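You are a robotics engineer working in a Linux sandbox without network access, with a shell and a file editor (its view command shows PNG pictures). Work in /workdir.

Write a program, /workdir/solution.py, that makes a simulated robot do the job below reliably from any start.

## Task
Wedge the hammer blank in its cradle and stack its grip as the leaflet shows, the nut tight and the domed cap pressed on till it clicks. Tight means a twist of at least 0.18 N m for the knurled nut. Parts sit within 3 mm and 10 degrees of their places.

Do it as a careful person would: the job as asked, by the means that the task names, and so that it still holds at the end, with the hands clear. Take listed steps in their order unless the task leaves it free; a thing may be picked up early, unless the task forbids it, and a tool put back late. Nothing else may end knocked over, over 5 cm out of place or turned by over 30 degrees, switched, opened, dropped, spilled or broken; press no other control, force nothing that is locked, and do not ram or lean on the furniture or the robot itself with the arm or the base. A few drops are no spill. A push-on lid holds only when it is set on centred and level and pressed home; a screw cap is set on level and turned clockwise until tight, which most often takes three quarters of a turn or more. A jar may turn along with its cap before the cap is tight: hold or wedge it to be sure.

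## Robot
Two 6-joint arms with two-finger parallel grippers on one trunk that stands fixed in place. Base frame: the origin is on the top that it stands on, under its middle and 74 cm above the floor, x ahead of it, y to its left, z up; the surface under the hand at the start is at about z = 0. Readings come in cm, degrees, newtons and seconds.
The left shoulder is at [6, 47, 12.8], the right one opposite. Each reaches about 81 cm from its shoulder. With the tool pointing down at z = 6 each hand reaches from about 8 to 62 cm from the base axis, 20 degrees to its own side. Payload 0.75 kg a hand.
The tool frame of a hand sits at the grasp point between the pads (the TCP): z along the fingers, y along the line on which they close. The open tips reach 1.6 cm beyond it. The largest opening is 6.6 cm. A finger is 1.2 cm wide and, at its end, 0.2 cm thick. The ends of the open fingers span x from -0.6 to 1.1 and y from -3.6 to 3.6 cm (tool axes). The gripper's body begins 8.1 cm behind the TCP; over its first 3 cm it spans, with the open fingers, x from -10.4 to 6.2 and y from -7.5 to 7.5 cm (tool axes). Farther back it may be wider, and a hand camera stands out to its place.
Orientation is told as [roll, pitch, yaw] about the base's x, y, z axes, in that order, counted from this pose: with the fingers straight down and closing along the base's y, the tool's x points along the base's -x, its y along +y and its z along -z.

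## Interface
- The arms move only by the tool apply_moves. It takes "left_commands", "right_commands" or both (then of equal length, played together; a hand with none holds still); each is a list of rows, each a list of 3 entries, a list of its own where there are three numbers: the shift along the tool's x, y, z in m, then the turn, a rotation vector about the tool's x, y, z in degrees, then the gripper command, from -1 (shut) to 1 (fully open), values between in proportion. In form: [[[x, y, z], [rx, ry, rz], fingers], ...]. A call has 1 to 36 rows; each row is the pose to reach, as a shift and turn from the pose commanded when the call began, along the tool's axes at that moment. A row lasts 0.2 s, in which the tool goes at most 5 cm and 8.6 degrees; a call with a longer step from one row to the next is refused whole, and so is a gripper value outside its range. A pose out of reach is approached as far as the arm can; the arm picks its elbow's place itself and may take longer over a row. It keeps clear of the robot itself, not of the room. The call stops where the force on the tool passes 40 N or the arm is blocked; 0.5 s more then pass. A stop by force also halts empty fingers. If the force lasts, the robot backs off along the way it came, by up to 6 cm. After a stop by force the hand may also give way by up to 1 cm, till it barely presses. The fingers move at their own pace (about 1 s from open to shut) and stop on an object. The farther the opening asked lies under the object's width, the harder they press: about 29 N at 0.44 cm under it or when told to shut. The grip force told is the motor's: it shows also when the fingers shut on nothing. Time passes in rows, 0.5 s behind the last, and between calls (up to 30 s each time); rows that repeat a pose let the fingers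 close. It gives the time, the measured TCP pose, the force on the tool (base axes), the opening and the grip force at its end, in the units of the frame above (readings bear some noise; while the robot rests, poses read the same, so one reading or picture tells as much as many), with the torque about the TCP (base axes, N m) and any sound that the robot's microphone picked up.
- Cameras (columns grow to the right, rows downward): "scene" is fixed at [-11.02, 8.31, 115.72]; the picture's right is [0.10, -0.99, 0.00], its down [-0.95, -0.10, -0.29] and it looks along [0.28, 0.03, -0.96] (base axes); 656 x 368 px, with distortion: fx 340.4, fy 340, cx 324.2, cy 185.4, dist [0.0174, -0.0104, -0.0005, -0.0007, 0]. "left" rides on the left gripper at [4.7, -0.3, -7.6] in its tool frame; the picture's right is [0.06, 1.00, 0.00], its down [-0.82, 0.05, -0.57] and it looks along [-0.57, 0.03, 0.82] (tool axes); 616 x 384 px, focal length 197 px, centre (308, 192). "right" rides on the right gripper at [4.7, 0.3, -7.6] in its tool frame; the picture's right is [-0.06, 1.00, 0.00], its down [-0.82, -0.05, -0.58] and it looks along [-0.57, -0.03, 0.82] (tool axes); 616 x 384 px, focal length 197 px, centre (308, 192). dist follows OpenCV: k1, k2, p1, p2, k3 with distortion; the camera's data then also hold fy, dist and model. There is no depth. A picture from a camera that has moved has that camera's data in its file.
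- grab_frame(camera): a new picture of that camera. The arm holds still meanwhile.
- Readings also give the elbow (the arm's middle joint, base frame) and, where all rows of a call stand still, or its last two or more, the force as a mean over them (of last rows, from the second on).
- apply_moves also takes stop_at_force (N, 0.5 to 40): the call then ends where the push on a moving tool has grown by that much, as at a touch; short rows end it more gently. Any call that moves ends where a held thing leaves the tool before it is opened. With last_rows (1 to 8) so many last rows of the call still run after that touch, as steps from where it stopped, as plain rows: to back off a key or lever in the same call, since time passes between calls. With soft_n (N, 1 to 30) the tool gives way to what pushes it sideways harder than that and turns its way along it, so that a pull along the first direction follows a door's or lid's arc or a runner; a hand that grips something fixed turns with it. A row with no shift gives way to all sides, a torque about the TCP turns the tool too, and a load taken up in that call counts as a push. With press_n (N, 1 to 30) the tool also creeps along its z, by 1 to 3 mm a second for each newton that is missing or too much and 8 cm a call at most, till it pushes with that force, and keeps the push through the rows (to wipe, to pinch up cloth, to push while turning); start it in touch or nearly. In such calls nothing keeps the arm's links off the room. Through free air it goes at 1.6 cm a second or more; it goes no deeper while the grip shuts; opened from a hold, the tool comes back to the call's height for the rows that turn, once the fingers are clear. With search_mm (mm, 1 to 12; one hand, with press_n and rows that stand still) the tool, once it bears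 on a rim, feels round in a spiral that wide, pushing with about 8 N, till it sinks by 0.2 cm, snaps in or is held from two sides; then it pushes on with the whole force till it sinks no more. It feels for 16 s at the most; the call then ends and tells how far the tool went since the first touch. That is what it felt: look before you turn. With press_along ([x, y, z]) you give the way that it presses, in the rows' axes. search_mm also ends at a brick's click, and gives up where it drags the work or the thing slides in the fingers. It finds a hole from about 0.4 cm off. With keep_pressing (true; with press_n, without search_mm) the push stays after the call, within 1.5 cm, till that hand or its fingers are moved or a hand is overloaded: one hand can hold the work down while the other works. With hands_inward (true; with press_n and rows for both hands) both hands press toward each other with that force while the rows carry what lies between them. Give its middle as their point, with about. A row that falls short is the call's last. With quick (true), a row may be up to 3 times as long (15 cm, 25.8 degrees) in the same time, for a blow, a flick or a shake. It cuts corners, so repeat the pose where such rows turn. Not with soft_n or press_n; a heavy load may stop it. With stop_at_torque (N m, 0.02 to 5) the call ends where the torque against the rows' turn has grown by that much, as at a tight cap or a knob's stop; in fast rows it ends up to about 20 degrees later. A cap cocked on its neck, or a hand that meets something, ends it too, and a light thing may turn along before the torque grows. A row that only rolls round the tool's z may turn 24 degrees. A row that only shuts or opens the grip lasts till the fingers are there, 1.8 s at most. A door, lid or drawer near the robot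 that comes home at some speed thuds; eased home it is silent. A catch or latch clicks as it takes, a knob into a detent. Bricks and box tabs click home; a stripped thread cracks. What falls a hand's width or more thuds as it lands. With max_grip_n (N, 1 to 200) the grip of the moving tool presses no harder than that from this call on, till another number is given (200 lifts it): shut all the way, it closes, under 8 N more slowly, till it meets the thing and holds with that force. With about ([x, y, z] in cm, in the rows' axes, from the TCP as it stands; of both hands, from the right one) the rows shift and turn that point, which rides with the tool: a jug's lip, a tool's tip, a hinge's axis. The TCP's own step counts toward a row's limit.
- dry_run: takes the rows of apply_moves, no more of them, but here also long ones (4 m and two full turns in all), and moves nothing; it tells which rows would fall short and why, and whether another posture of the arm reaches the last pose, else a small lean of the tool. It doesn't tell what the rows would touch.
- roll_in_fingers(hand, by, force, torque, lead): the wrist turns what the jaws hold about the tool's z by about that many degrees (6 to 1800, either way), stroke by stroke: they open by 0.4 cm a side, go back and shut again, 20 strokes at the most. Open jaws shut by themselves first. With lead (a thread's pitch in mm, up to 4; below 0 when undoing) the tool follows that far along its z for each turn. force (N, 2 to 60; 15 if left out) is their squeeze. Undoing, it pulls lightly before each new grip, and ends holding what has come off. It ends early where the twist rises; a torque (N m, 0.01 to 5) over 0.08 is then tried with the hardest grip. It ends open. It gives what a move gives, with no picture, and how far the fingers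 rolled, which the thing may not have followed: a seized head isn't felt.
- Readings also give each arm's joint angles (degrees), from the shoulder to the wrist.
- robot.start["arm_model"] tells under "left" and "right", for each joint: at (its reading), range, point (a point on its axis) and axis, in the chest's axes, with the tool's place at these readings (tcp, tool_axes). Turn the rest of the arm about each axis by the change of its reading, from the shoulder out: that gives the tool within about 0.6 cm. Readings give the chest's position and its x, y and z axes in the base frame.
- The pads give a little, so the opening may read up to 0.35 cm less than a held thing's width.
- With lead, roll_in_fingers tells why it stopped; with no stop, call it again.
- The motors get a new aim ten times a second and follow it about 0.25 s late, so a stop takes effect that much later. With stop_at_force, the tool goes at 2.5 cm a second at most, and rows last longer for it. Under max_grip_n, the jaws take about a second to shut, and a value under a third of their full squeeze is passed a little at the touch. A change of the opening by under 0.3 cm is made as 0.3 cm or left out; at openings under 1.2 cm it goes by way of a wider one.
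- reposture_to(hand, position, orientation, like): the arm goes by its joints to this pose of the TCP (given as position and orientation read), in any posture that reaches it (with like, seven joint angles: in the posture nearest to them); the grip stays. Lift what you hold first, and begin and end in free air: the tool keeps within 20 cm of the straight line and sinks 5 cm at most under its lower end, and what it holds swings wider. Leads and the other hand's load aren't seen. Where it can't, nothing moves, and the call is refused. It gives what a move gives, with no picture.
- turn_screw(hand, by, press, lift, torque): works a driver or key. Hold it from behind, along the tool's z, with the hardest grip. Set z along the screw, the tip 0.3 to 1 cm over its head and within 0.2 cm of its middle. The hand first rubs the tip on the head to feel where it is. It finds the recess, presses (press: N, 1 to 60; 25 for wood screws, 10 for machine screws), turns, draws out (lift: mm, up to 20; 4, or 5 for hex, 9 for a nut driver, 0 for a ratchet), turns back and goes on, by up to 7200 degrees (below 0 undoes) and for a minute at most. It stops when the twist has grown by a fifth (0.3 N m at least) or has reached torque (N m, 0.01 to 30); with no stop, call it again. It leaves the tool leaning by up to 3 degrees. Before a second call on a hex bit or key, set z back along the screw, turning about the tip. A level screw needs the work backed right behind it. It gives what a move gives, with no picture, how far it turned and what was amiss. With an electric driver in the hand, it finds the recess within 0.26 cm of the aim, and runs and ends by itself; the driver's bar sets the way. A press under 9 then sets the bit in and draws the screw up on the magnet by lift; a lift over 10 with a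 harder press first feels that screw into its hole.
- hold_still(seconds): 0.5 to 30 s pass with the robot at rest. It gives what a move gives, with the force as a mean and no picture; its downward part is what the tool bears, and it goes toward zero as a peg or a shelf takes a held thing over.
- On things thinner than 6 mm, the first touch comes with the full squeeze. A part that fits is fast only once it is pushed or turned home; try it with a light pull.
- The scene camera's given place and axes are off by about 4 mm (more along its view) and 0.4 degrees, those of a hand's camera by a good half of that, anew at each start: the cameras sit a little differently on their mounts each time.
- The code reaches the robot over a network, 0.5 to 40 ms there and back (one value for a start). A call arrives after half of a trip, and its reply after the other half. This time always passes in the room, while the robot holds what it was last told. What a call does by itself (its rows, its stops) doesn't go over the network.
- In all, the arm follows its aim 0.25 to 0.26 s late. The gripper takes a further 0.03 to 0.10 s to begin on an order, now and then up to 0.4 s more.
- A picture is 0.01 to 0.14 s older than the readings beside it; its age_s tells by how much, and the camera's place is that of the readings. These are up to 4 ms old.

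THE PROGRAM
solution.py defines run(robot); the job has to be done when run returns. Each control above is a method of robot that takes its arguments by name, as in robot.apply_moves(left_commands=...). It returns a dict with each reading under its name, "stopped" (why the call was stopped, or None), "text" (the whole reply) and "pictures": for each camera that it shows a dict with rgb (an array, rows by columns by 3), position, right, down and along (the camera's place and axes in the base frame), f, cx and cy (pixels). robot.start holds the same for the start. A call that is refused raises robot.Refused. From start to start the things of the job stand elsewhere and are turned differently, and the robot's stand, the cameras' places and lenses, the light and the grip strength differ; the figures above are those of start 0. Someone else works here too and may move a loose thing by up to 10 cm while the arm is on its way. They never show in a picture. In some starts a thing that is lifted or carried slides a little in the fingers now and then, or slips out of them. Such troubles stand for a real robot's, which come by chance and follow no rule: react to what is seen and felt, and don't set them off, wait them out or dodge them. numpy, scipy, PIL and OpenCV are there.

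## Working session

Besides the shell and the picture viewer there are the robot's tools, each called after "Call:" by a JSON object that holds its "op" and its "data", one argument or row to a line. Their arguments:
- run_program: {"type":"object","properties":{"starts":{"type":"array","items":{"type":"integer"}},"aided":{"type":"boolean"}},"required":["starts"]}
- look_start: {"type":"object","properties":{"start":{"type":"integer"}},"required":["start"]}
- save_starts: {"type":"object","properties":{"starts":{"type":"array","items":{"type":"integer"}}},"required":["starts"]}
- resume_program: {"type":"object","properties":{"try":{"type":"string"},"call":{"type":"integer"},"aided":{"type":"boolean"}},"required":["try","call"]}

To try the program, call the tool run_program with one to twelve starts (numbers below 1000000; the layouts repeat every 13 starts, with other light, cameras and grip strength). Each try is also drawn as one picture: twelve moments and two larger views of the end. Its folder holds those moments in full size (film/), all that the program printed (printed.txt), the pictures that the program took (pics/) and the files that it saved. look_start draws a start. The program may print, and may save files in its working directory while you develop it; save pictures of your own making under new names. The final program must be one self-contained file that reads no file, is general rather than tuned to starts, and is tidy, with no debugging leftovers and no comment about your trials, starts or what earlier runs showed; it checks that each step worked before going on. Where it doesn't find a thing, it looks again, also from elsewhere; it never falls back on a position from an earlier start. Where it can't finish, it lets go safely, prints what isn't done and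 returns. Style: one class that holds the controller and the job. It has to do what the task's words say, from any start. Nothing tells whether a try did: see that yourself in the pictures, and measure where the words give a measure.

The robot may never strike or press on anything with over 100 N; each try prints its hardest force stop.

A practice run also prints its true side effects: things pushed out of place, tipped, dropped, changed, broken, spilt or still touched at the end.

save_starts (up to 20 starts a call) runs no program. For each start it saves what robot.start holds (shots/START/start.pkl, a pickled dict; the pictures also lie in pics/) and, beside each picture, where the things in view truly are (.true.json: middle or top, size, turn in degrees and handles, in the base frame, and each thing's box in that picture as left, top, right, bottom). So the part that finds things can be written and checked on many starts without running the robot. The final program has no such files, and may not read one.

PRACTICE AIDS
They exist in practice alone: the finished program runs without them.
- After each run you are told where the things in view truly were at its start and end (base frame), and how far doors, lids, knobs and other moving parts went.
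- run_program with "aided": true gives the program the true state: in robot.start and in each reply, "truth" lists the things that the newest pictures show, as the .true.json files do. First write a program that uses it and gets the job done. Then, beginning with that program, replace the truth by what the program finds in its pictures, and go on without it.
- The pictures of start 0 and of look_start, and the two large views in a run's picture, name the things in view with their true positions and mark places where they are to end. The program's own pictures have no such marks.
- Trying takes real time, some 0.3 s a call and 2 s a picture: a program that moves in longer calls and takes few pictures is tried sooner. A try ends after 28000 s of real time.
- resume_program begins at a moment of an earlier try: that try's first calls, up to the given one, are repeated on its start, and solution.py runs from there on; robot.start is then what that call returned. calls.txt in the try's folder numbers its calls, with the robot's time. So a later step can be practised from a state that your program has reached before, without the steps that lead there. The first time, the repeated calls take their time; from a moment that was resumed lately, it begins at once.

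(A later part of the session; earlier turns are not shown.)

```bash
cd /workdir && ls -la . dev dev/src tmp | head -120 && cat dev/build.sh && cat dev/src/a_geometry.py
```

```text
.:
total 40
drwxr-xr-x  8 agent agent 4096 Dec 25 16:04 .
drwxr-xr-x 22 root  root  4096 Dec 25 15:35 ..
drwxr-xr-x  3 agent agent 4096 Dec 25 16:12 dev
drwxr-xr-x  2 agent agent 4096 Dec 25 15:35 pics
drwxr-xr-x 11 agent agent 4096 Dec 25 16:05 runs
drwxr-xr-x 15 agent agent 4096 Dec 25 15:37 shots
-rw-r--r--  1 agent agent 4718 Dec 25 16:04 solution.py
drwxr-xr-x  3 agent agent 4096 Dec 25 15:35 start0
drwxr-xr-x  2 agent agent 4096 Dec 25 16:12 tmp

dev:
total 92
drwxr-xr-x 3 agent agent  4096 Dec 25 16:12 .
drwxr-xr-x 8 agent agent  4096 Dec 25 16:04 ..
-rw-r--r-- 1 agent agent  2937 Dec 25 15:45 ba.py
-rw-r--r-- 1 agent agent  3177 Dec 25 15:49 base.py
-rw-r--r-- 1 agent agent    44 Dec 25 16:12 build.sh
-rw-r--r-- 1 agent agent  1193 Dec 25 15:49 e1.py
-rw-r--r-- 1 agent agent  3477 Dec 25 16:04 e2.py
-rw-r--r-- 1 agent agent  6119 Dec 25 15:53 geo.py
-rw-r--r-- 1 agent agent  1241 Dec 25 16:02 harness.py
-rw-r--r-- 1 agent agent  1190 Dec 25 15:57 kin.py
-rw-r--r-- 1 agent agent   546 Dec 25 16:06 logs.py
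-rw-r--r-- 1 agent agent 30080 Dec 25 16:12 main.py
-rw-r--r-- 1 agent agent   699 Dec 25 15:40 mont.py
drwxr-xr-x 2 agent agent  4096 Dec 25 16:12 src
-rw-r--r-- 1 agent agent  1397 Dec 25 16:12 viz.py

dev/src:
total 48
drwxr-xr-x 2 agent agent  4096 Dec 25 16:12 .
drwxr-xr-x 3 agent agent  4096 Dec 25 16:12 ..
-rw-r--r-- 1 agent agent 11309 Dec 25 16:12 a_geometry.py
-rw-r--r-- 1 agent agent  4834 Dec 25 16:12 b_pictures.py
-rw-r--r-- 1 agent agent 10442 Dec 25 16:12 c_filter.py
-rw-r--r-- 1 agent agent  3453 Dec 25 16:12 d_finding.py
-rw-r--r-- 1 agent agent    42 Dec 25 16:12 e_motion.py

tmp:
total 66752
drwxr-xr-x 2 agent agent     4096 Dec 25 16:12 .
drwxr-xr-x 8 agent agent     4096 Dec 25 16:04 ..
-rw-r--r-- 1 agent agent  3642273 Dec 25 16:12 a.png
-rw-r--r-- 1 agent agent  4577864 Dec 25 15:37 all.png
-rw-r--r-- 1 agent agent  4074387 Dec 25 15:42 b.png
-rw-r--r-- 1 agent agent     6360 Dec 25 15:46 ba.pkl
-rw-r--r-- 1 agent agent  4342690 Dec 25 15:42 c.png
-rw-r--r-- 1 agent agent     7065 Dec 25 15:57 cal.pkl
-rw-r--r-- 1 agent agent  2752715 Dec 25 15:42 d.png
-rw-r--r-- 1 agent agent 28503869 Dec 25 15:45 fit0.pkl
-rw-r--r-- 1 agent agent      717 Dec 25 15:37 m.py
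-rw-r--r-- 1 agent agent   473317 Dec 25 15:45 mask.pkl
-rw-r--r-- 1 agent agent  1596511 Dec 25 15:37 s0.png
-rw-r--r-- 1 agent agent  1535271 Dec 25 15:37 s1.png
-rw-r--r-- 1 agent agent  1630650 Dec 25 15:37 s10.png
-rw-r--r-- 1 agent agent  1364008 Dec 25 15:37 s11.png
-rw-r--r-- 1 agent agent  1610390 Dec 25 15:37 s12.png
-rw-r--r-- 1 agent agent  1707194 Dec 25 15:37 s2.png
-rw-r--r-- 1 agent agent  1540206 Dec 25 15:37 s3.png
-rw-r--r-- 1 agent agent  1423397 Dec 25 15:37 s4.png
-rw-r--r-- 1 agent agent  1459809 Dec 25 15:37 s5.png
-rw-r--r-- 1 agent agent  1473301 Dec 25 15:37 s6.png
-rw-r--r-- 1 agent agent  1340639 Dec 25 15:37 s7.png
-rw-r--r-- 1 agent agent  1650687 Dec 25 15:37 s8.png
-rw-r--r-- 1 agent agent  1537165 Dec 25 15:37 s9.png
-rw-r--r-- 1 agent agent      634 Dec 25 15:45 t1.py
-rw-r--r-- 1 agent agent      593 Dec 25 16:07 t10.py
-rw-r--r-- 1 agent agent      769 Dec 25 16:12 t11.py
-rw-r--r-- 1 agent agent      918 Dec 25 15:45 t2.py
-rw-r--r-- 1 agent agent     3299 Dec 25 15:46 t3.py
-rw-r--r-- 1 agent agent      931 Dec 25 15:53 t4.py
-rw-r--r-- 1 agent agent      787 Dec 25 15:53 t5.py
-rw-r--r-- 1 agent agent      739 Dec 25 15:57 t6.py
-rw-r--r-- 1 agent agent     1608 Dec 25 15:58 t7.py
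-rw-r--r-- 1 agent agent      411 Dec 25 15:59 t8.py
-rw-r--r-- 1 agent agent      914 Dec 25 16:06 t9.py
cd /workdir; cat dev/src/*.py > dev/main.py
"""Wedge the hammer blank in its cradle, stack its grip, tighten the nut and press the cap on.

Lengths are in cm and angles in radians unless said otherwise; poses are 4 x 4 matrices.
Every picture refines one Kalman filter that holds the errors of both arms and the poses of the things.
"""
from itertools import product
from types import SimpleNamespace

import cv2
import numpy as np
from scipy.optimize import linear_sum_assignment
from scipy.spatial.transform import Rotation

DEG = np.pi / 180
HANDS = ("left", "right")
SIDE = {"left": 1, "right": -1}


# ---------------------------------------------------------------- poses

def pose(place=(0, 0, 0), turn=None, yaw=0.0):
    T = np.eye(4)
    T[:3, :3] = about_z(yaw) if turn is None else turn
    T[:3, 3] = place
    return T


def about_z(angle):
    c, s, o = np.cos(angle), np.sin(angle), np.zeros(np.shape(angle))
    return np.stack([c, -s, o, s, c, o, o, o, o + 1], -1).reshape(o.shape + (3, 3))


def about_y(angle):
    c, s, o = np.cos(angle), np.sin(angle), np.zeros(np.shape(angle))
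    return np.stack([c, o, s, o, o + 1, o, -s, o, c], -1).reshape(o.shape + (3, 3))


def inverse(T):
    return pose(-T[:3, :3].T @ T[:3, 3], T[:3, :3].T)


def apply(T, points):
    """Points carried by a pose, or by each of a stack of poses."""
    return np.asarray(points) @ np.swapaxes(T[..., :3, :3], -1, -2) + (T[:3, 3] if T.ndim == 2 else T[:, None, :3, 3])


def nudge(x):
    """The pose of a shift and a rotation vector."""
    return pose(x[:3], cv2.Rodrigues(np.array(x[3:], float))[0])


def offset(A, B):
    """The shift and rotation vector that lead from pose A to pose B, in the axes of A."""
    T = inverse(A) @ B
    return np.r_[T[:3, 3], Rotation.from_matrix(T[:3, :3]).as_rotvec()]


def shifted(T, shift):
    return pose(T[:3, 3] + shift, T[:3, :3])


def raised(T, height):
    return shifted(T, (0, 0, height))


def heading(T):
    return np.arctan2(T[1, 0], T[0, 0])


def aim(place, yaw, tilt=0.0):
    """A tool pose: fingers down and tilted toward yaw, the camera behind them (degrees)."""
    return pose(place, about_z(yaw * DEG) @ about_y(np.pi - tilt * DEG))


# ---------------------------------------------------------------- arms

SHOULDER = {hand: np.array([6, 47 * SIDE[hand], 12.8]) for hand in HANDS}
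UPPER_ARM, ELBOW_CRANK, FOREARM, WRIST_TO_TCP = 30.0, 5.95, 30.0, 20.0


def forward(hand, joints):
    """Tool pose and the corners of the arm (crank, elbow, wrist) for one posture or a stack of them."""
    q = np.moveaxis(np.asarray(joints), -1, 0)
    R = about_z(q[0]) @ about_y(q[1])
    crank = SHOULDER[hand] + UPPER_ARM * R[..., 2]
    elbow = crank + ELBOW_CRANK * R[..., 0]
    R = R @ about_y(q[2])
    wrist = elbow + FOREARM * R[..., 2]
    R = R @ about_z(q[3]) @ about_y(q[4]) @ about_z(q[5])
    T = np.zeros(R.shape[:-2] + (4, 4))
    T[..., :3, :3], T[..., :3, 3], T[..., 3, 3] = R, wrist + WRIST_TO_TCP * R[..., 2], 1
    return T, (crank, elbow, wrist)


def backward(hand, T):
    """The elbow-up posture that reaches a tool pose; a pose out of reach gives a straight elbow."""
    x, y, z = T[:3, 3] - WRIST_TO_TCP * T[:3, 2] - SHOULDER[hand]
    upper, crank = np.hypot(UPPER_ARM, ELBOW_CRANK), np.arctan2(ELBOW_CRANK, UPPER_ARM)
    bend = np.arccos(np.clip((x * x + y * y + z * z - upper ** 2 - FOREARM ** 2) / (2 * upper * FOREARM), -1, 1))
    waist = np.arctan2(y, x)
    shoulder = np.arctan2(np.hypot(x, y), z) - np.arctan2(FOREARM * np.sin(bend), upper + FOREARM * np.cos(bend)) - crank
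    M = (about_z(waist) @ about_y(shoulder + bend + crank)).T @ T[:3, :3]
    return np.array([waist, shoulder, bend + crank, np.arctan2(M[1, 2], M[0, 2]),
                     np.arccos(np.clip(M[2, 2], -1, 1)), np.arctan2(M[2, 1], -M[2, 0])])


# ---------------------------------------------------------------- shapes

def box(x0, x1, y0, y1, z):
    return np.array([[x1, y0, z], [x1, y1, z], [x0, y1, z], [x0, y0, z]], float)


def rectangle(length, width, z):
    return box(-length / 2, length / 2, -width / 2, width / 2, z)


def oval(length, width, z, corners=32):
    t = np.arange(corners) * 2 * np.pi / corners
    return np.c_[length / 2 * np.cos(t), width / 2 * np.sin(t), np.full(corners, z)]


def solid(low, high, smooth=False, hide=""):
    """The convex body between two outlines.

    An edge is its two ends, the normals of its two faces, and whether it shows only as a silhouette;
    hide names the edges that never show: those of the low or the high outline, or the side ones.
    """
    low2, high2 = np.roll(low, -1, 0), np.roll(high, -1, 0)
    end = np.cross(low[1] - low[0], low[2] - low[1])
    normals = np.r_[np.cross(low2 + high2 - low - high, high + high2 - low - low2), [end, end]]
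    on_face, corners = np.r_[low, low[:1], high[:1]], np.r_[low, high]
    normals *= (np.sign(((on_face - corners.mean(0)) * normals).sum(1)) / np.linalg.norm(normals, axis=1))[:, None]
    sides, zero = normals[:-2], np.zeros((len(low), 1))
    edges = {"low": np.c_[low, low2, sides, zero + normals[-2], zero],
             "high": np.c_[high, high2, sides, zero + normals[-1], zero],
             "side": np.c_[low, high, sides, np.roll(sides, 1, 0), zero + smooth]}
    return SimpleNamespace(normals=normals, depths=(normals * on_face).sum(1), corners=corners,
                           frame=np.concatenate(list(edges.values())),
                           edges=[rows for name, rows in edges.items() if name not in hide])


def along_edges(edges, counts):
    """Evenly spread points on edges, and the direction of the edge at each."""
    index = np.repeat(np.arange(len(edges)), counts)
    share = (np.arange(len(index)) - np.repeat(np.cumsum(counts) - counts, counts) + 0.5) / counts[index]
    step = edges[index, 3:6] - edges[index, :3]
    return edges[index, :3] + step * share[:, None], step


def shape(*solids, lines=(), spacing=0.6):
    """A thing made of convex bodies, with lines on its level faces and a cloud of points for clearance checks."""
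    edges = [rows for part in solids for rows in part.edges]
    edges += [np.c_[line[:-1], line[1:], np.tile([0, 0, 1, 0, 0, 1, 0], (len(line) - 1, 1))] for line in lines]
    frame = np.concatenate([part.frame for part in solids])
    counts = np.floor(np.linalg.norm(frame[:, 3:6] - frame[:, :3], axis=1) / spacing).astype(int)
    corners = np.concatenate([part.corners for part in solids])
    cloud = np.r_[corners, along_edges(frame, counts)[0]]
    cloud = cloud[np.sort(np.unique(np.round(cloud / spacing * 1.3), axis=0, return_index=True)[1])]
    middle = (corners.min(0) + corners.max(0)) / 2
    return SimpleNamespace(solids=solids, edges=np.concatenate(edges), corners=corners, cloud=cloud, middle=middle,
                           size=np.ptp(corners, axis=0), radius=np.linalg.norm(corners - middle, axis=1).max())


def loop(outline):
    return np.r_[outline, outline[:1]]


def ring(length, width, height, hole=None):
    hole = rectangle(1.2, 0.7, height) if hole is None else hole
    return shape(solid(oval(length, width, 0), oval(length, width, height), True), lines=[loop(hole)])


def head_section(x, side):
    a, b = side / 2, side / 2 - 0.4
    return np.array([[x, y, 1.3 + z] for y, z in ((a, -b), (a, b), (b, a), (-b, a), (-a, b), (-a, -b), (-b, -a), (b, -a))])


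def card(width):
    """A standing card, with its origin in the middle of its front foot and x toward its back."""
    return shape(solid(box(0, 19.3, -width / 2, width / 2, 0), box(9.5, 9.8, -width / 2, width / 2, 26.5)), spacing=1.2)


def cradle():
    """The bolted block, with its origin under the pocket and y toward the wedge's notch."""
    top = 2.77
    pocket = [(4.33, -1.38), (4.33, 1.38), (1.88, 1.38), (1.88, 2.95), (-1.88, 2.95), (-1.88, 1.38), (-4.33, 1.38), (-4.33, -1.38)]
    tab = np.array([[6.18, -1.22, 0.1], [8.43, -1.22, 0.1], [8.43, 1.22, 0.1], [6.18, 1.22, 0.1]])
    return shape(solid(box(-6.18, 6.18, -2.97, 4.58, 0), box(-6.18, 6.18, -2.97, 4.58, top)),
                 lines=[loop(np.c_[pocket, np.full(8, top)]), tab, tab * [-1, 1, 1]])


def blank():
    return shape(solid(head_section(-4, 2.6), head_section(4, 2.6), hide="low high"),
                 *(solid(head_section(4 * end, 2.6), head_section(4.25 * end, 2.2), hide="low") for end in (-1, 1)),
                 solid(rectangle(2.15, 1.38, 2.6), rectangle(1.68, 1.25, 4.05), hide="high"),
                 solid(rectangle(1.68, 1.25, 4.05), rectangle(2.0, 1.25, SHOULDER_Z), hide="low"),
                 solid(rectangle(1.09, 0.58, SHOULDER_Z), rectangle(1.09, 0.58, TANG_Z), True, hide="high"),
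                 solid(rectangle(1.09, 0.58, TANG_Z), rectangle(0.59, 0.58, TANG_Z + 0.5), True, hide="low high"),
                 solid(oval(0.59, 0.59, TANG_Z + 0.5, 12), oval(0.59, 0.59, STUD_Z, 12), True, hide="low"))


SHOULDER_Z, TANG_Z, STUD_Z = 5.5, 15.8, 18.75        # on the blank: the grip's seat, the flat tang's end, the stud's tip
SHAPES = {
    "cradle": cradle(),
    "blank": blank(),
    "leaflet": card(42),
    "chart": card(20),
    "wedge": shape(solid(rectangle(3.6, 1.4, 0.3), rectangle(3.6, 1.6, 4.6), hide="low"),
                   solid(rectangle(3.36, 1.14, 0), rectangle(3.6, 1.4, 0.3), hide="high side")),
    "guard": ring(4.0, 3.0, 0.8),
    "horn": ring(3.2, 2.6, 1.0),
    "fiber": ring(3.2, 2.6, 0.8),
    "leather": ring(3.45, 2.73, 1.1),
    "bone": ring(3.6, 2.95, 1.2),
    "pommel": ring(4.0, 3.2, 1.0),
    "nut": ring(2.64, 2.64, 1.2, oval(0.72, 0.72, 1.2, 16)),
    "cap": shape(solid(oval(1.6, 1.6, 0, 20), oval(1.6, 1.6, 1.0, 20), True, hide="high"),
                 solid(oval(1.6, 1.6, 1.0, 20), oval(0.68, 0.68, 1.6, 20), True, hide="low")),
}
GRIP = ("guard", "horn", "fiber", "leather", "leather", "bone", "leather", "leather", "fiber", "horn", "pommel")
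SMALL_PARTS = ("wedge", *GRIP, "nut", "cap")
KINDS = tuple(dict.fromkeys(SMALL_PARTS))
ROUND = ("nut", "cap")

OPEN = 6.6


def fingers(opening):
    """The two fingers in the tool frame."""
    def section(side, x0, x1, y0, y1, z):
        return box(x0, x1, *sorted(side * (opening / 2 + np.array([y0, y1]))), z)
    parts = []
    for side in (-1, 1):
        parts += [solid(section(side, -0.6, 0.6, 0, 0.25, 1.6), section(side, -2.2, 2.3, 0.2, 2.4, -5.6)),
                  solid(section(side, 1.0, 2.5, 0.35, 2.2, -4.2), section(side, -2.2, 3.1, 0.35, 2.5, -5.1)),
                  solid(section(side, -2.2, 3.1, 0.35, 2.5, -5.1), section(side, -2.2, 3.1, 0.35, 2.5, -8.1))]
    return parts


def depth_in(parts, points):
    """How far points lie outside the nearest of some convex bodies; below zero inside."""
    return np.min([(points @ part.normals.T - part.depths).max(-1) for part in parts], axis=0)


def hidden(parts, eye, points, grow=-0.03):
    """Whether convex bodies stand between an eye and each of the points."""
    out = np.zeros(len(points), bool)
    for part in parts:
        near = points @ part.normals.T - part.depths - grow
        far = eye @ part.normals.T - part.depths - grow
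        cross = near / np.where(near == far, 1e-9, near - far)
        enters = np.where((near > 0) & (far <= 0), cross, 0).max(1)
        leaves = np.where((near <= 0) & (far > 0), cross, 1).min(1)
        out |= (enters < leaves) & ~((near > 0) & (far > 0)).any(1)
    return out
```

```bash
cd /workdir && cat dev/src/b_pictures.py dev/src/c_filter.py
```

```text
# ---------------------------------------------------------------- pictures

CELL, MAP_CORNER, MAP_SHAPE = 0.15, np.array([-12.0, -60.0]), (400, 800)     # the bench seen from above: rows x, columns y
MAP_X, MAP_Y = np.indices(MAP_SHAPE, np.float32) * CELL + MAP_CORNER.astype(np.float32)[:, None, None]


def project(lens, points):
    return points[..., :2] / np.maximum(points[..., 2:], 0.3) * lens[0] + lens[1:]


def pixels(image, where):
    """The image's values at an array of (column, row) places."""
    where = where.astype(np.float32)
    return cv2.remap(image, where[..., 0], where[..., 1], cv2.INTER_LINEAR, borderMode=cv2.BORDER_REPLICATE)


def outline_points(model, seen, lens, step=3.0):
    """Points on the edges of a model that a camera sees, every few pixels, and the edges' directions."""
    eye, edges = inverse(seen)[:3, 3], model.edges
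    first, second = (((eye - edges[:, :3]) * edges[:, k:k + 3]).sum(1) for k in (6, 9))
    shows = np.where(edges[:, 12] > 0, first * second < 0, (first > 0) | (second > 0))
    length = np.linalg.norm(project(lens, apply(seen, edges[:, :3])) - project(lens, apply(seen, edges[:, 3:6])), axis=1)
    points, directions = along_edges(edges, np.where(shows, np.clip(np.round(length / step), 1, 60), 0).astype(int))
    free = ~hidden(model.solids, eye, points) & (apply(seen, points)[:, 2] > 2)
    return points[free], directions[free]


def edge_lines(seen, lens, points, directions):
    """Where edge points lie in the picture, their normals, and how a nudge of the model moves them along these."""
    inside = apply(seen, points)
    where = project(lens, inside)
    tangent = project(lens, inside + 1e-3 * directions @ seen[:3, :3].T) - where
    normal = tangent[:, ::-1] * [1, -1] / (np.linalg.norm(tangent, axis=1, keepdims=True) + 1e-12)
    slope = np.c_[normal, -(normal * inside[:, :2]).sum(1) / inside[:, 2]] * lens[0] / inside[:, 2:] @ seen[:3, :3]
    return where, normal, np.c_[slope, np.cross(points, slope)]


def edge_profiles(view, where, normal, reach):
    """Edge strength along each normal at half-pixel steps; 1 stands for a plain edge."""
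    steps = np.arange(-reach - 1, reach + 1.01, 0.5)
    line = where[:, None] + normal[:, None] * steps[:, None]
    tangent = (normal[:, ::-1] * [1, -1])[:, None]
    colour = sum(pixels(view.smooth, line + k * tangent) for k in (-1.2, 0, 1.2)) / 3
    level = np.linalg.norm(colour[:, 1:-1], axis=2).mean(1, keepdims=True)
    return steps[1:-1], np.linalg.norm(colour[:, 2:] - colour[:, :-2], axis=2) / (2.5 + 0.02 * level)


def nearest_edges(view, where, normal, reach):
    """The distance to the likeliest edge along each normal, and its strength."""
    steps, strength = edge_profiles(view, where, normal, reach)
    peak = (strength[:, 1:-1] >= strength[:, :-2]) & (strength[:, 1:-1] > strength[:, 2:])
    merit = np.sqrt(strength[:, 1:-1]) * peak * np.exp(-0.5 * (steps[1:-1] / (0.8 * reach)) ** 2)
    k, i = merit.argmax(1) + 1, np.arange(len(where))
    a, b, c = strength[i, k - 1], strength[i, k], strength[i, k + 1]
    found = merit.max(1) > 0
    return found * (steps[k] + 0.25 * (a - c) / np.minimum(a - 2 * b + c, -1e-6)), found * b


def tones(rgb):
    """Red against cyan, green against blue and lightness, on log scales: shadows change only the last."""
    image = cv2.GaussianBlur(rgb.astype(np.float32), (0, 0), 0.8)
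    r, g, b = np.moveaxis(np.log(np.maximum(image - 0.8 * np.percentile(image[::4, ::4], 1) + 5, 4)), 2, 0)
    return np.dstack([r - (g + b) / 2, g - b, (r + g + b) / 3]).astype(np.float32)


def best_rectangle(inside, outside, length, width, allowed, yaws):
    """The level pose at which a rectangle best covers one map, with a rim around it on another, and its merit."""
    shrink, rim = 2, 1.2
    inside, outside, allowed = (cv2.resize(m.astype(np.float32), None, fx=1 / shrink, fy=1 / shrink,
                                           interpolation=cv2.INTER_AREA) for m in (inside, outside, allowed))
    half = int(np.hypot(length / 2 + rim, width / 2 + rim) / CELL / shrink) + 1
    x, y = np.mgrid[-half:half + 1, -half:half + 1] * CELL * shrink
    best = (-np.inf, None)
    for yaw in yaws:
        out = np.maximum(abs(x * np.cos(yaw) + y * np.sin(yaw)) - length / 2, abs(y * np.cos(yaw) - x * np.sin(yaw)) - width / 2)
        merit = sum(cv2.filter2D(image, -1, (kernel / kernel.sum()).astype(np.float32), borderType=cv2.BORDER_CONSTANT)
                    for image, kernel in ((inside, (out < 0) & (out > -2.5)), (outside, (out > 0.2) & (out < rim)))) / 2
        merit[allowed < 0.5] = -1
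        cell = np.unravel_index(merit.argmax(), merit.shape)
        if merit[cell] > best[0]:
            best = (float(merit[cell]), pose((*(MAP_CORNER + (np.array(cell) * shrink + (shrink - 1) / 2) * CELL), 0), yaw=yaw))
    return best


# ---------------------------------------------------------------- the job

# Expected errors of an arm's readings: joint zeros, the place of its base, the mount of its camera.
ARM_DOUBT = np.r_[np.array([0.5, 0.5, 0.6, 2.5, 2.5, 2.5]) * DEG, 0.5, 0.5, 0.3, np.full(3, 0.3 * DEG),
                  np.full(3, 0.15), np.full(3, 0.25 * DEG)]
ARM_DRIFT = np.r_[np.array([0.02, 0.02, 0.03, 0.05, 0.05, 0.05]) * DEG, np.full(3, 0.015), np.zeros(9)]


def doubt(x, y, z, roll, pitch, yaw):
    """Standard deviations of a pose, from cm and degrees."""
    return np.array([x, y, z, roll * DEG, pitch * DEG, yaw * DEG])


def lying(shift, yaw):
    """The doubt of a thing that rests on the bench."""
    return doubt(shift, shift, 0.005, 0.05, 0.05, yaw)


class HammerJob:
    def __init__(self, robot):
        self.robot = robot
        self.reply = robot.start
        self.random = np.random.default_rng(0)
        self.errors = {hand: np.zeros(18) for hand in HANDS}
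        self.covariance = np.diag(np.tile(ARM_DOUBT ** 2, 2))
        self.mount = {hand: inverse(self.read_pose(hand)) @ self.told_camera(robot.start["pictures"][hand]) for hand in HANDS}
        self.last_look = {hand: self.joints(hand) for hand in HANDS}
        self.things = []
        self.setup_motion()

    # ------------------------------------------------------------ where the hands truly are

    def read_pose(self, hand):
        turn = Rotation.from_euler("xyz", self.reply[hand + "_orientation"], degrees=True).as_matrix()
        return pose(self.reply[hand + "_position"], turn @ about_y(np.pi))

    @staticmethod
    def told_camera(picture):
        axes = np.c_[picture["right"], picture["down"], picture["along"]]
        return pose(picture["position"], Rotation.from_matrix(axes).as_matrix())

    def joints(self, hand):
        return backward(hand, self.read_pose(hand))

    def opening(self, hand):
        return self.reply[hand + "_grip_width"]

    @staticmethod
    def base_error(hand, errors):
        return pose(SHOULDER[hand]) @ nudge(errors[6:12]) @ pose(-SHOULDER[hand])

    def tool(self, hand, joints=None, errors=None):
        """The true tool pose at these joint readings."""
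        joints = self.joints(hand) if joints is None else joints
        errors = self.errors[hand] if errors is None else errors
        return self.base_error(hand, errors) @ forward(hand, joints + errors[:6])[0]

    def posture(self, hand, T):
        """The joint readings at which the tool truly has this pose."""
        return backward(hand, inverse(self.base_error(hand, self.errors[hand])) @ T) - self.errors[hand][:6]

    def camera_on_tool(self, hand, errors=None):
        return self.mount[hand] @ nudge((self.errors[hand] if errors is None else errors)[12:])

    def camera(self, view, errors=None):
        return self.tool(view.hand, view.joints, errors) @ self.camera_on_tool(view.hand, errors)

    # ------------------------------------------------------------ where the things are

    def add_thing(self, kind, T, spread):
        thing = SimpleNamespace(kind=kind, pose=T, holder=None, built=False, slot=len(self.covariance),
                                votes=np.zeros(len(KINDS)), sightings=0)
        self.covariance = np.pad(self.covariance, (0, 6))
        self.things.append(thing)
        self.put(thing, T, spread)
        return thing

    def put(self, thing, T, spread, holder=None):
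        """Start afresh with a thing's pose: in the base frame, or in the tool frame of the hand that holds it."""
        thing.pose, thing.holder = T, holder
        own = slice(thing.slot, thing.slot + 6)
        self.covariance[own], self.covariance[:, own] = 0, 0
        self.loosen(thing, spread)

    def loosen(self, thing, spread):
        own = np.arange(thing.slot, thing.slot + 6)
        self.covariance[own, own] += spread ** 2

    def where(self, thing):
        return thing.pose if thing.holder is None else self.tool(thing.holder) @ thing.pose

    def the(self, kind):
        return next((thing for thing in self.things if thing.kind == kind), None)

    def seen_pose(self, view, thing, errors=None):
        """A thing's pose in the frame of a view's camera."""
        if thing.holder == view.hand:
            return inverse(self.camera_on_tool(view.hand, errors)) @ thing.pose
        return inverse(self.camera(view, errors)) @ self.where(thing)

    def look(self, hand):
        picture = self.robot.grab_frame(camera=hand)["pictures"][hand]
        joints = backward(hand, self.told_camera(picture) @ inverse(self.mount[hand]))
        own = np.arange(18) + 18 * HANDS.index(hand)
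        self.covariance[own, own] += ARM_DRIFT ** 2 * min(1, abs(joints - self.last_look[hand]).max() / (30 * DEG))
        self.last_look[hand] = joints
        rgb = np.ascontiguousarray(picture["rgb"])
        return SimpleNamespace(hand=hand, joints=joints, rgb=rgb, smooth=cv2.GaussianBlur(rgb.astype(np.float32), (0, 0), 0.6),
                               lens=np.array([picture["f"], picture["cx"] - 0.5, picture["cy"] - 0.5]),
                               fingers=fingers(self.opening(hand)), bench=None)

    def visible_edges(self, view, thing, seen):
        """Edge points of a thing that neither the fingers nor other things hide."""
        points, directions = outline_points(SHAPES[thing.kind], seen, view.lens)
        inside = apply(seen, points)
        where = project(view.lens, inside)
        on_tool = self.camera_on_tool(view.hand)
        free = (where > 4).all(1) & (where < np.array(view.rgb.shape[1::-1]) - 5).all(1)
        free &= ~hidden(view.fingers, on_tool[:3, 3], apply(on_tool, inside), 0.1)
        to_camera = inverse(self.camera(view))
        for other in self.things:
            if other is not thing and free.any():
                to_other = inverse(to_camera @ self.where(other))
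                free[free] = ~hidden(SHAPES[other.kind].solids, to_other[:3, 3], apply(to_other, inside[free]))
        return points[free], directions[free]

    def rough_fit(self, view, points, directions, seen, spread):
        """Of many nudges drawn from the spread, the one that lays the most edge points on edges."""
        where, normal, slopes = edge_lines(seen, view.lens, points, directions)
        reach = int(np.clip(3 * np.sqrt(((slopes @ spread) * slopes).sum(1).max()), 3, 30))
        steps, strength = edge_profiles(view, where, normal, reach)
        merit = np.tanh(strength / 2.5)
        root, best, index = np.linalg.cholesky(spread), np.zeros(6), np.arange(len(points))
        for scale in (1.3, 0.6, 0.3, 0.15):
            draws = best + np.r_[np.zeros((1, 6)), scale * self.random.standard_normal((500, 6))]
            column = np.clip(np.round((draws @ root.T @ slopes.T - steps[0]) * 2).astype(int), 0, len(steps) - 1)
            best = draws[(merit[index, column].mean(1) - 0.004 * (draws ** 2).sum(1)).argmax()]
        return root @ best

    def fit(self, view, thing, expected, spread):
        """Lay a thing's edges on the picture's, starting from a pose and its covariance."""
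        seen, weight = expected, np.linalg.inv(spread)
        for stage, reach in enumerate((0, 4, 3, 2, 2)):
            if stage in (0, 1, 3):
                points, directions = self.visible_edges(view, thing, seen)
                if len(points) < 12:
                    return None
            if stage == 0:
                seen = seen @ nudge(self.rough_fit(view, points, directions, seen, spread))
                continue
            where, normal, slopes = edge_lines(seen, view.lens, points, directions)
            gap, strength = nearest_edges(view, where, normal, reach)
            trust = np.clip(strength - 0.4, 0, 1)
            trust *= min(1, 40 / (trust.sum() + 1e-9)) / 0.45 ** 2
            moved, step = offset(expected, seen), np.zeros(6)
            for _ in range(4):
                w = trust / (1 + ((gap - slopes @ step) / (0.25 * reach)) ** 2)
                sharpness = weight + slopes.T @ (slopes * w[:, None])
                step = np.linalg.solve(sharpness, slopes.T @ (w * gap) - weight @ moved)
            seen = seen @ nudge(step)
        moved = offset(expected, seen)
        match = np.clip(strength - 0.4, 0, 1) * np.exp(-0.5 * ((gap - slopes @ step) / 0.7) ** 2)
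        return SimpleNamespace(seen=seen, moved=moved, spread=np.linalg.inv(sharpness), match=match.mean(),
                               count=len(points), surprise=moved @ weight @ moved)

    def expectation(self, view, thing):
        """A thing's pose in the camera, its slope with respect to the filter's state, and its covariance."""
        expected, errors = self.seen_pose(view, thing), self.errors[view.hand]
        slope = np.zeros((6, len(self.covariance)))
        slope[:, thing.slot:thing.slot + 6] = np.eye(6)
        for k, step in enumerate(np.eye(18) * 1e-4):
            slope[:, 18 * HANDS.index(view.hand) + k] = offset(expected, self.seen_pose(view, thing, errors + step)) / 1e-4
        ray = SHAPES[thing.kind].middle - inverse(expected)[:3, 3]
        spread = slope @ self.covariance @ slope.T + np.diag(doubt(0.01, 0.01, 0.01, 0.1, 0.1, 0.1) ** 2)
        spread[:3, :3] += 0.001 ** 2 * (ray @ ray) * np.eye(3) + (0.03 / SHAPES[thing.kind].size.max()) ** 2 * np.outer(ray, ray)
        return expected, slope, spread

    def observe(self, view, thing, least=0.4):
        """Correct the filter by a thing's edges; False where the picture does not show it as expected."""
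        if apply(self.seen_pose(view, thing), SHAPES[thing.kind].middle)[2] < 3:
            return False
        expected, slope, spread = self.expectation(view, thing)
        found = self.fit(view, thing, expected, spread)
        self.note_fit(view, thing, found)
        if found is None or found.match < least or found.surprise > 30:
            return False
        gain = self.covariance @ slope.T @ np.linalg.inv(spread)
        self.correct(gain @ found.moved)
        self.covariance -= gain @ (spread - found.spread) @ gain.T
        self.covariance = (self.covariance + self.covariance.T) / 2
        return True

    def correct(self, change):
        for k, hand in enumerate(HANDS):
            self.errors[hand] = self.errors[hand] + change[18 * k:18 * k + 18]
        for other in self.things:
            other.pose = other.pose @ nudge(change[other.slot:other.slot + 6])

    def note_fit(self, view, thing, found):
        pass
```

```bash
cd /workdir && cat dev/src/d_finding.py dev/src/e_motion.py dev/harness.py dev/logs.py dev/viz.py dev/mont.py tmp/t11.py
```

```text
    # ------------------------------------------------------------ finding things

    def bench_map(self, view):
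        """The view laid out on the bench: its tones against the bare bench near by, and where it shows the bench at all."""
        camera, on_tool = self.camera(view), self.camera_on_tool(view.hand)
        inside = apply(inverse(camera).astype(np.float32), np.dstack([MAP_X, MAP_Y, np.zeros_like(MAP_X)]))
        where = project(view.lens.astype(np.float32), inside)
        open_view = np.zeros(view.rgb.shape[:2], np.uint8)
        open_view[2:-2, 2:-2] = 1
        for part in view.fingers:
            outline = cv2.convexHull(project(view.lens, apply(inverse(on_tool), part.corners)).astype(np.int32))
            cv2.fillConvexPoly(open_view, outline, 0)
        reach = np.linalg.norm(inside, axis=2)
        shown = (pixels(cv2.erode(open_view, np.ones((7, 7))), where) > 0) & (inside[..., 2] > 2) & (reach < 2.2 * camera[2, 3])
        tone = pixels(tones(view.rgb), where)
        middle = shown & (MAP_X > -5) & (MAP_X < 32) & (abs(MAP_Y) < 45)
        if middle.sum() < 500:
            return SimpleNamespace(tone=tone * 0, shown=shown & False, reach=reach, eye=camera[:3, 3])
        usual = np.percentile(tone[middle][:, 0], 35)
        bare = (shown & (abs(tone[..., 0] - usual) < 0.12)).astype(np.float32)
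        small = cv2.resize(np.dstack([tone * bare[..., None], bare]), None, fx=0.25, fy=0.25, interpolation=cv2.INTER_AREA)
        small = cv2.GaussianBlur(small, (0, 0), 3.5) + 1e-3 * small.mean((0, 1)) / small[..., 3].mean()
        tone -= cv2.resize(small[..., :3] / small[..., 3:], MAP_SHAPE[::-1])
        return SimpleNamespace(tone=tone, shown=shown, reach=reach, eye=camera[:3, 3])

    def find_cradle(self, view):
        """Find the cradle in a view of an arm that is not calibrated yet."""
        bench = self.bench_map(view)
        wood = np.clip((bench.tone[..., 0] - 0.15) / 0.15, 0, 1) * bench.shown
        bare = (bench.tone[..., 0] < 0.12) * bench.shown
        merit, T = best_rectangle(wood, bare, 13.5, 8.2, (MAP_X < 32) & (abs(MAP_Y) < 25), np.arange(0, 180, 6) * DEG)
        print('cradle merit',merit,T[:3,3],heading(T)/DEG)
        if merit < 0.6:
            return False
        T[:2, 3] += (bench.eye[:2] - T[:2, 3]) * 1.4 / bench.eye[2]
        probe = SimpleNamespace(kind="cradle")
        known, self.things = self.things, []
        spread = np.diag(doubt(0.5, 0.5, 0.8, 3, 3, 3) ** 2)
        fits = [self.fit(view, probe, inverse(self.camera(view)) @ T @ pose(yaw=yaw) @ pose((0, -0.8, 0)), spread)
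                for yaw in (0, np.pi, 0, np.pi)]
        self.things = known
        print([round(f.match,2) for f in fits if f])
        found = max((f for f in fits if f), key=lambda f: f.match, default=None)
        if found is None or found.match < 0.5:
            return False
        cradle = self.the("cradle")
        if cradle is None:
            T = self.camera(view) @ found.seen
            cradle = self.add_thing("cradle", pose((*T[:2, 3], 0), yaw=heading(T)), lying(4, 8))
        for _ in range(3):
            expected, slope, spread = self.expectation(view, cradle)
            self.correct(self.covariance @ slope.T @ np.linalg.solve(spread + found.spread, offset(expected, found.seen)))
        gain = self.covariance @ slope.T @ np.linalg.inv(spread + 4 * found.spread)
        self.covariance -= gain @ slope @ self.covariance
        return True

    def setup_motion(self):
        pass



# ---- development harness (not part of the final program) ----
import pickle as _pk, traceback as _tb, time as _tm
class _Rec:
    def __init__(s, robot):
        s._r = robot; s.start = robot.start; s.Refused = robot.Refused; s.log = [('start', {}, s._pack(robot.start), {})]; s.job = None
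    def _pack(s, o):
        d = dict(o)
        d['pictures'] = {c: dict(p, rgb=cv2.imencode('.png', p['rgb'])[1]) for c, p in o.get('pictures', {}).items()}
        return d
    def __getattr__(s, name):
        def call(**kw):
            extra = s.job.state() if s.job is not None and hasattr(s.job, 'state') else {}
            try:
                o = getattr(s._r, name)(**kw)
            except s.Refused as e:
                s.log.append((name, kw, {'refused': str(e)}, extra)); print('REFUSED', name, e); raise
            s.log.append((name, kw, s._pack(o), extra))
            return o
        return call
def run(robot):
    rec = _Rec(robot); t = _tm.time()
    try:
        rec.job = Dev(rec); rec.job.main()
    except Exception:
        print(_tb.format_exc())
    finally:
        print('calls', len(rec.log) - 1, 'real', round(_tm.time() - t), 'cpu', round(_tm.process_time()))
        _pk.dump(rec.log, open('log.pkl', 'wb'))
import pickle,cv2,glob,numpy as np
def load(run):
    L=pickle.load(open(f'/workdir/runs/{run}/log.pkl','rb'))
    return L
def unpack(o):
    o=dict(o); o['pictures']={c:dict(p,rgb=cv2.imdecode(p['rgb'],1)) for c,p in o.get('pictures',{}).items()}; return o
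def shots(run):
    out=[];last=None
    for i,(n,kw,o,ex) in enumerate(load(run)):
        if 'left_position' in o: last=o
        if n=='grab_frame':
            c=kw['camera']; out.append(dict(i=i,cam=c,pic=unpack(o)['pictures'][c],rd=last,truth=o.get('truth'),ex=ex))
    return out
import sys; sys.path.insert(0,'/workdir/dev')
from main import *
from logs import *
from mont import mont
np.set_printoptions(precision=2,suppress=True,linewidth=200)
NAME={'forged hammer blank':'blank','oak wedge':'wedge','brass guard':'guard','horn spacer':'horn','fiber spacer':'fiber','leather washer':'leather','bone ring':'bone','steel pommel':'pommel','knurled nut':'nut','domed cap':'cap','leaflet':'leaflet','grip chart':'chart'}
def overlay(job,view,sc=2,fing=False,gamma=.7):
    im=cv2.resize((255*(view.rgb[:,:,::-1]/255.)**gamma).astype(np.uint8),None,fx=sc,fy=sc,interpolation=cv2.INTER_CUBIC)
    for t in job.things:
        if t.holder not in (None,view.hand): continue
        seen=job.seen_pose(view,t); P,_=job.visible_edges(view,t,seen)
        for u in (project(view.lens,apply(seen,P))+.5)*sc-.5: cv2.circle(im,(int(round(u[0])),int(round(u[1]))),1 if sc>2.5 else 0,(0,255,255),-1)
    if fing:
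        for p in view.fingers:
            o=cv2.convexHull((project(view.lens,apply(inverse(job.camera_on_tool(view.hand)),p.corners))*sc).astype(np.int32)); cv2.polylines(im,[o],True,(0,0,255),1)
    return im[::-1,::-1].copy()
class Replay:
    def __init__(s,run): s.start=unpack(load(run)[0][2]); s.shots=shots(run)
    def grab_frame(s,camera): return {'pictures':{camera:s.now['pic']}}
    def view(s,job,d):
        s.now=d; job.reply=d['rd']; return job.look(d['cam'])
import sys,cv2,numpy as np
def mont(files,out,cols=2,sc=1.5):
    ims=[cv2.imread(f) if isinstance(f,str) else f for f in files]
    ims=[cv2.resize(i,None,fx=sc,fy=sc,interpolation=cv2.INTER_CUBIC) for i in ims]
    H=max(i.shape[0] for i in ims);W=max(i.shape[1] for i in ims)
    rows=(len(ims)+cols-1)//cols
    o=np.zeros((rows*H,cols*W,3),np.uint8)
    for k,i in enumerate(ims):
        o[k//cols*H:k//cols*H+i.shape[0],k%cols*W:k%cols*W+i.shape[1]]=i
        if isinstance(files[k],str): cv2.putText(o,files[k].split('/')[-1],(k%cols*W+3,k//cols*H+14),0,.5,(0,255,255),1)
    cv2.imwrite(out,o)
if __name__=='__main__':
    mont(sys.argv[4:],sys.argv[1],int(sys.argv[2]),float(sys.argv[3]))
import sys;sys.path.insert(0,'dev')
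from viz import *
import time
class J(HammerJob):
    def note_fit(s,v,t,f): print('%s:%s'%(t.kind[:2],'-' if f is None else '%.2f/%d/%.0f'%(f.match,f.count,f.surprise)),end=' ')
out=[]
for st in (0,4,6,9):
    R=Replay(f'006_start{st}'); j=J(R); t0=time.time(); V=[]
    for o in (0,12):
        v=R.view(j,R.shots[o+3]); print(j.find_cradle(v)); V.append(v)
        for i in (4,8,9,6,2,5,1,7,10):
            v=R.view(j,R.shots[o+i]); j.observe(v,j.the('cradle')); V.append(v)
        h=v.hand; e=j.errors[h]; print('\n',h,e[:6]/DEG,e[6:9],e[9:12]/DEG,e[12:15],j.the('cradle').pose[:3,3],heading(j.the('cradle').pose)/DEG)
    print(time.time()-t0)
    out+=[overlay(j,V[k],1.5,True) for k in (0,13)]
mont(out[2:],'tmp/a.png',2,1)
```

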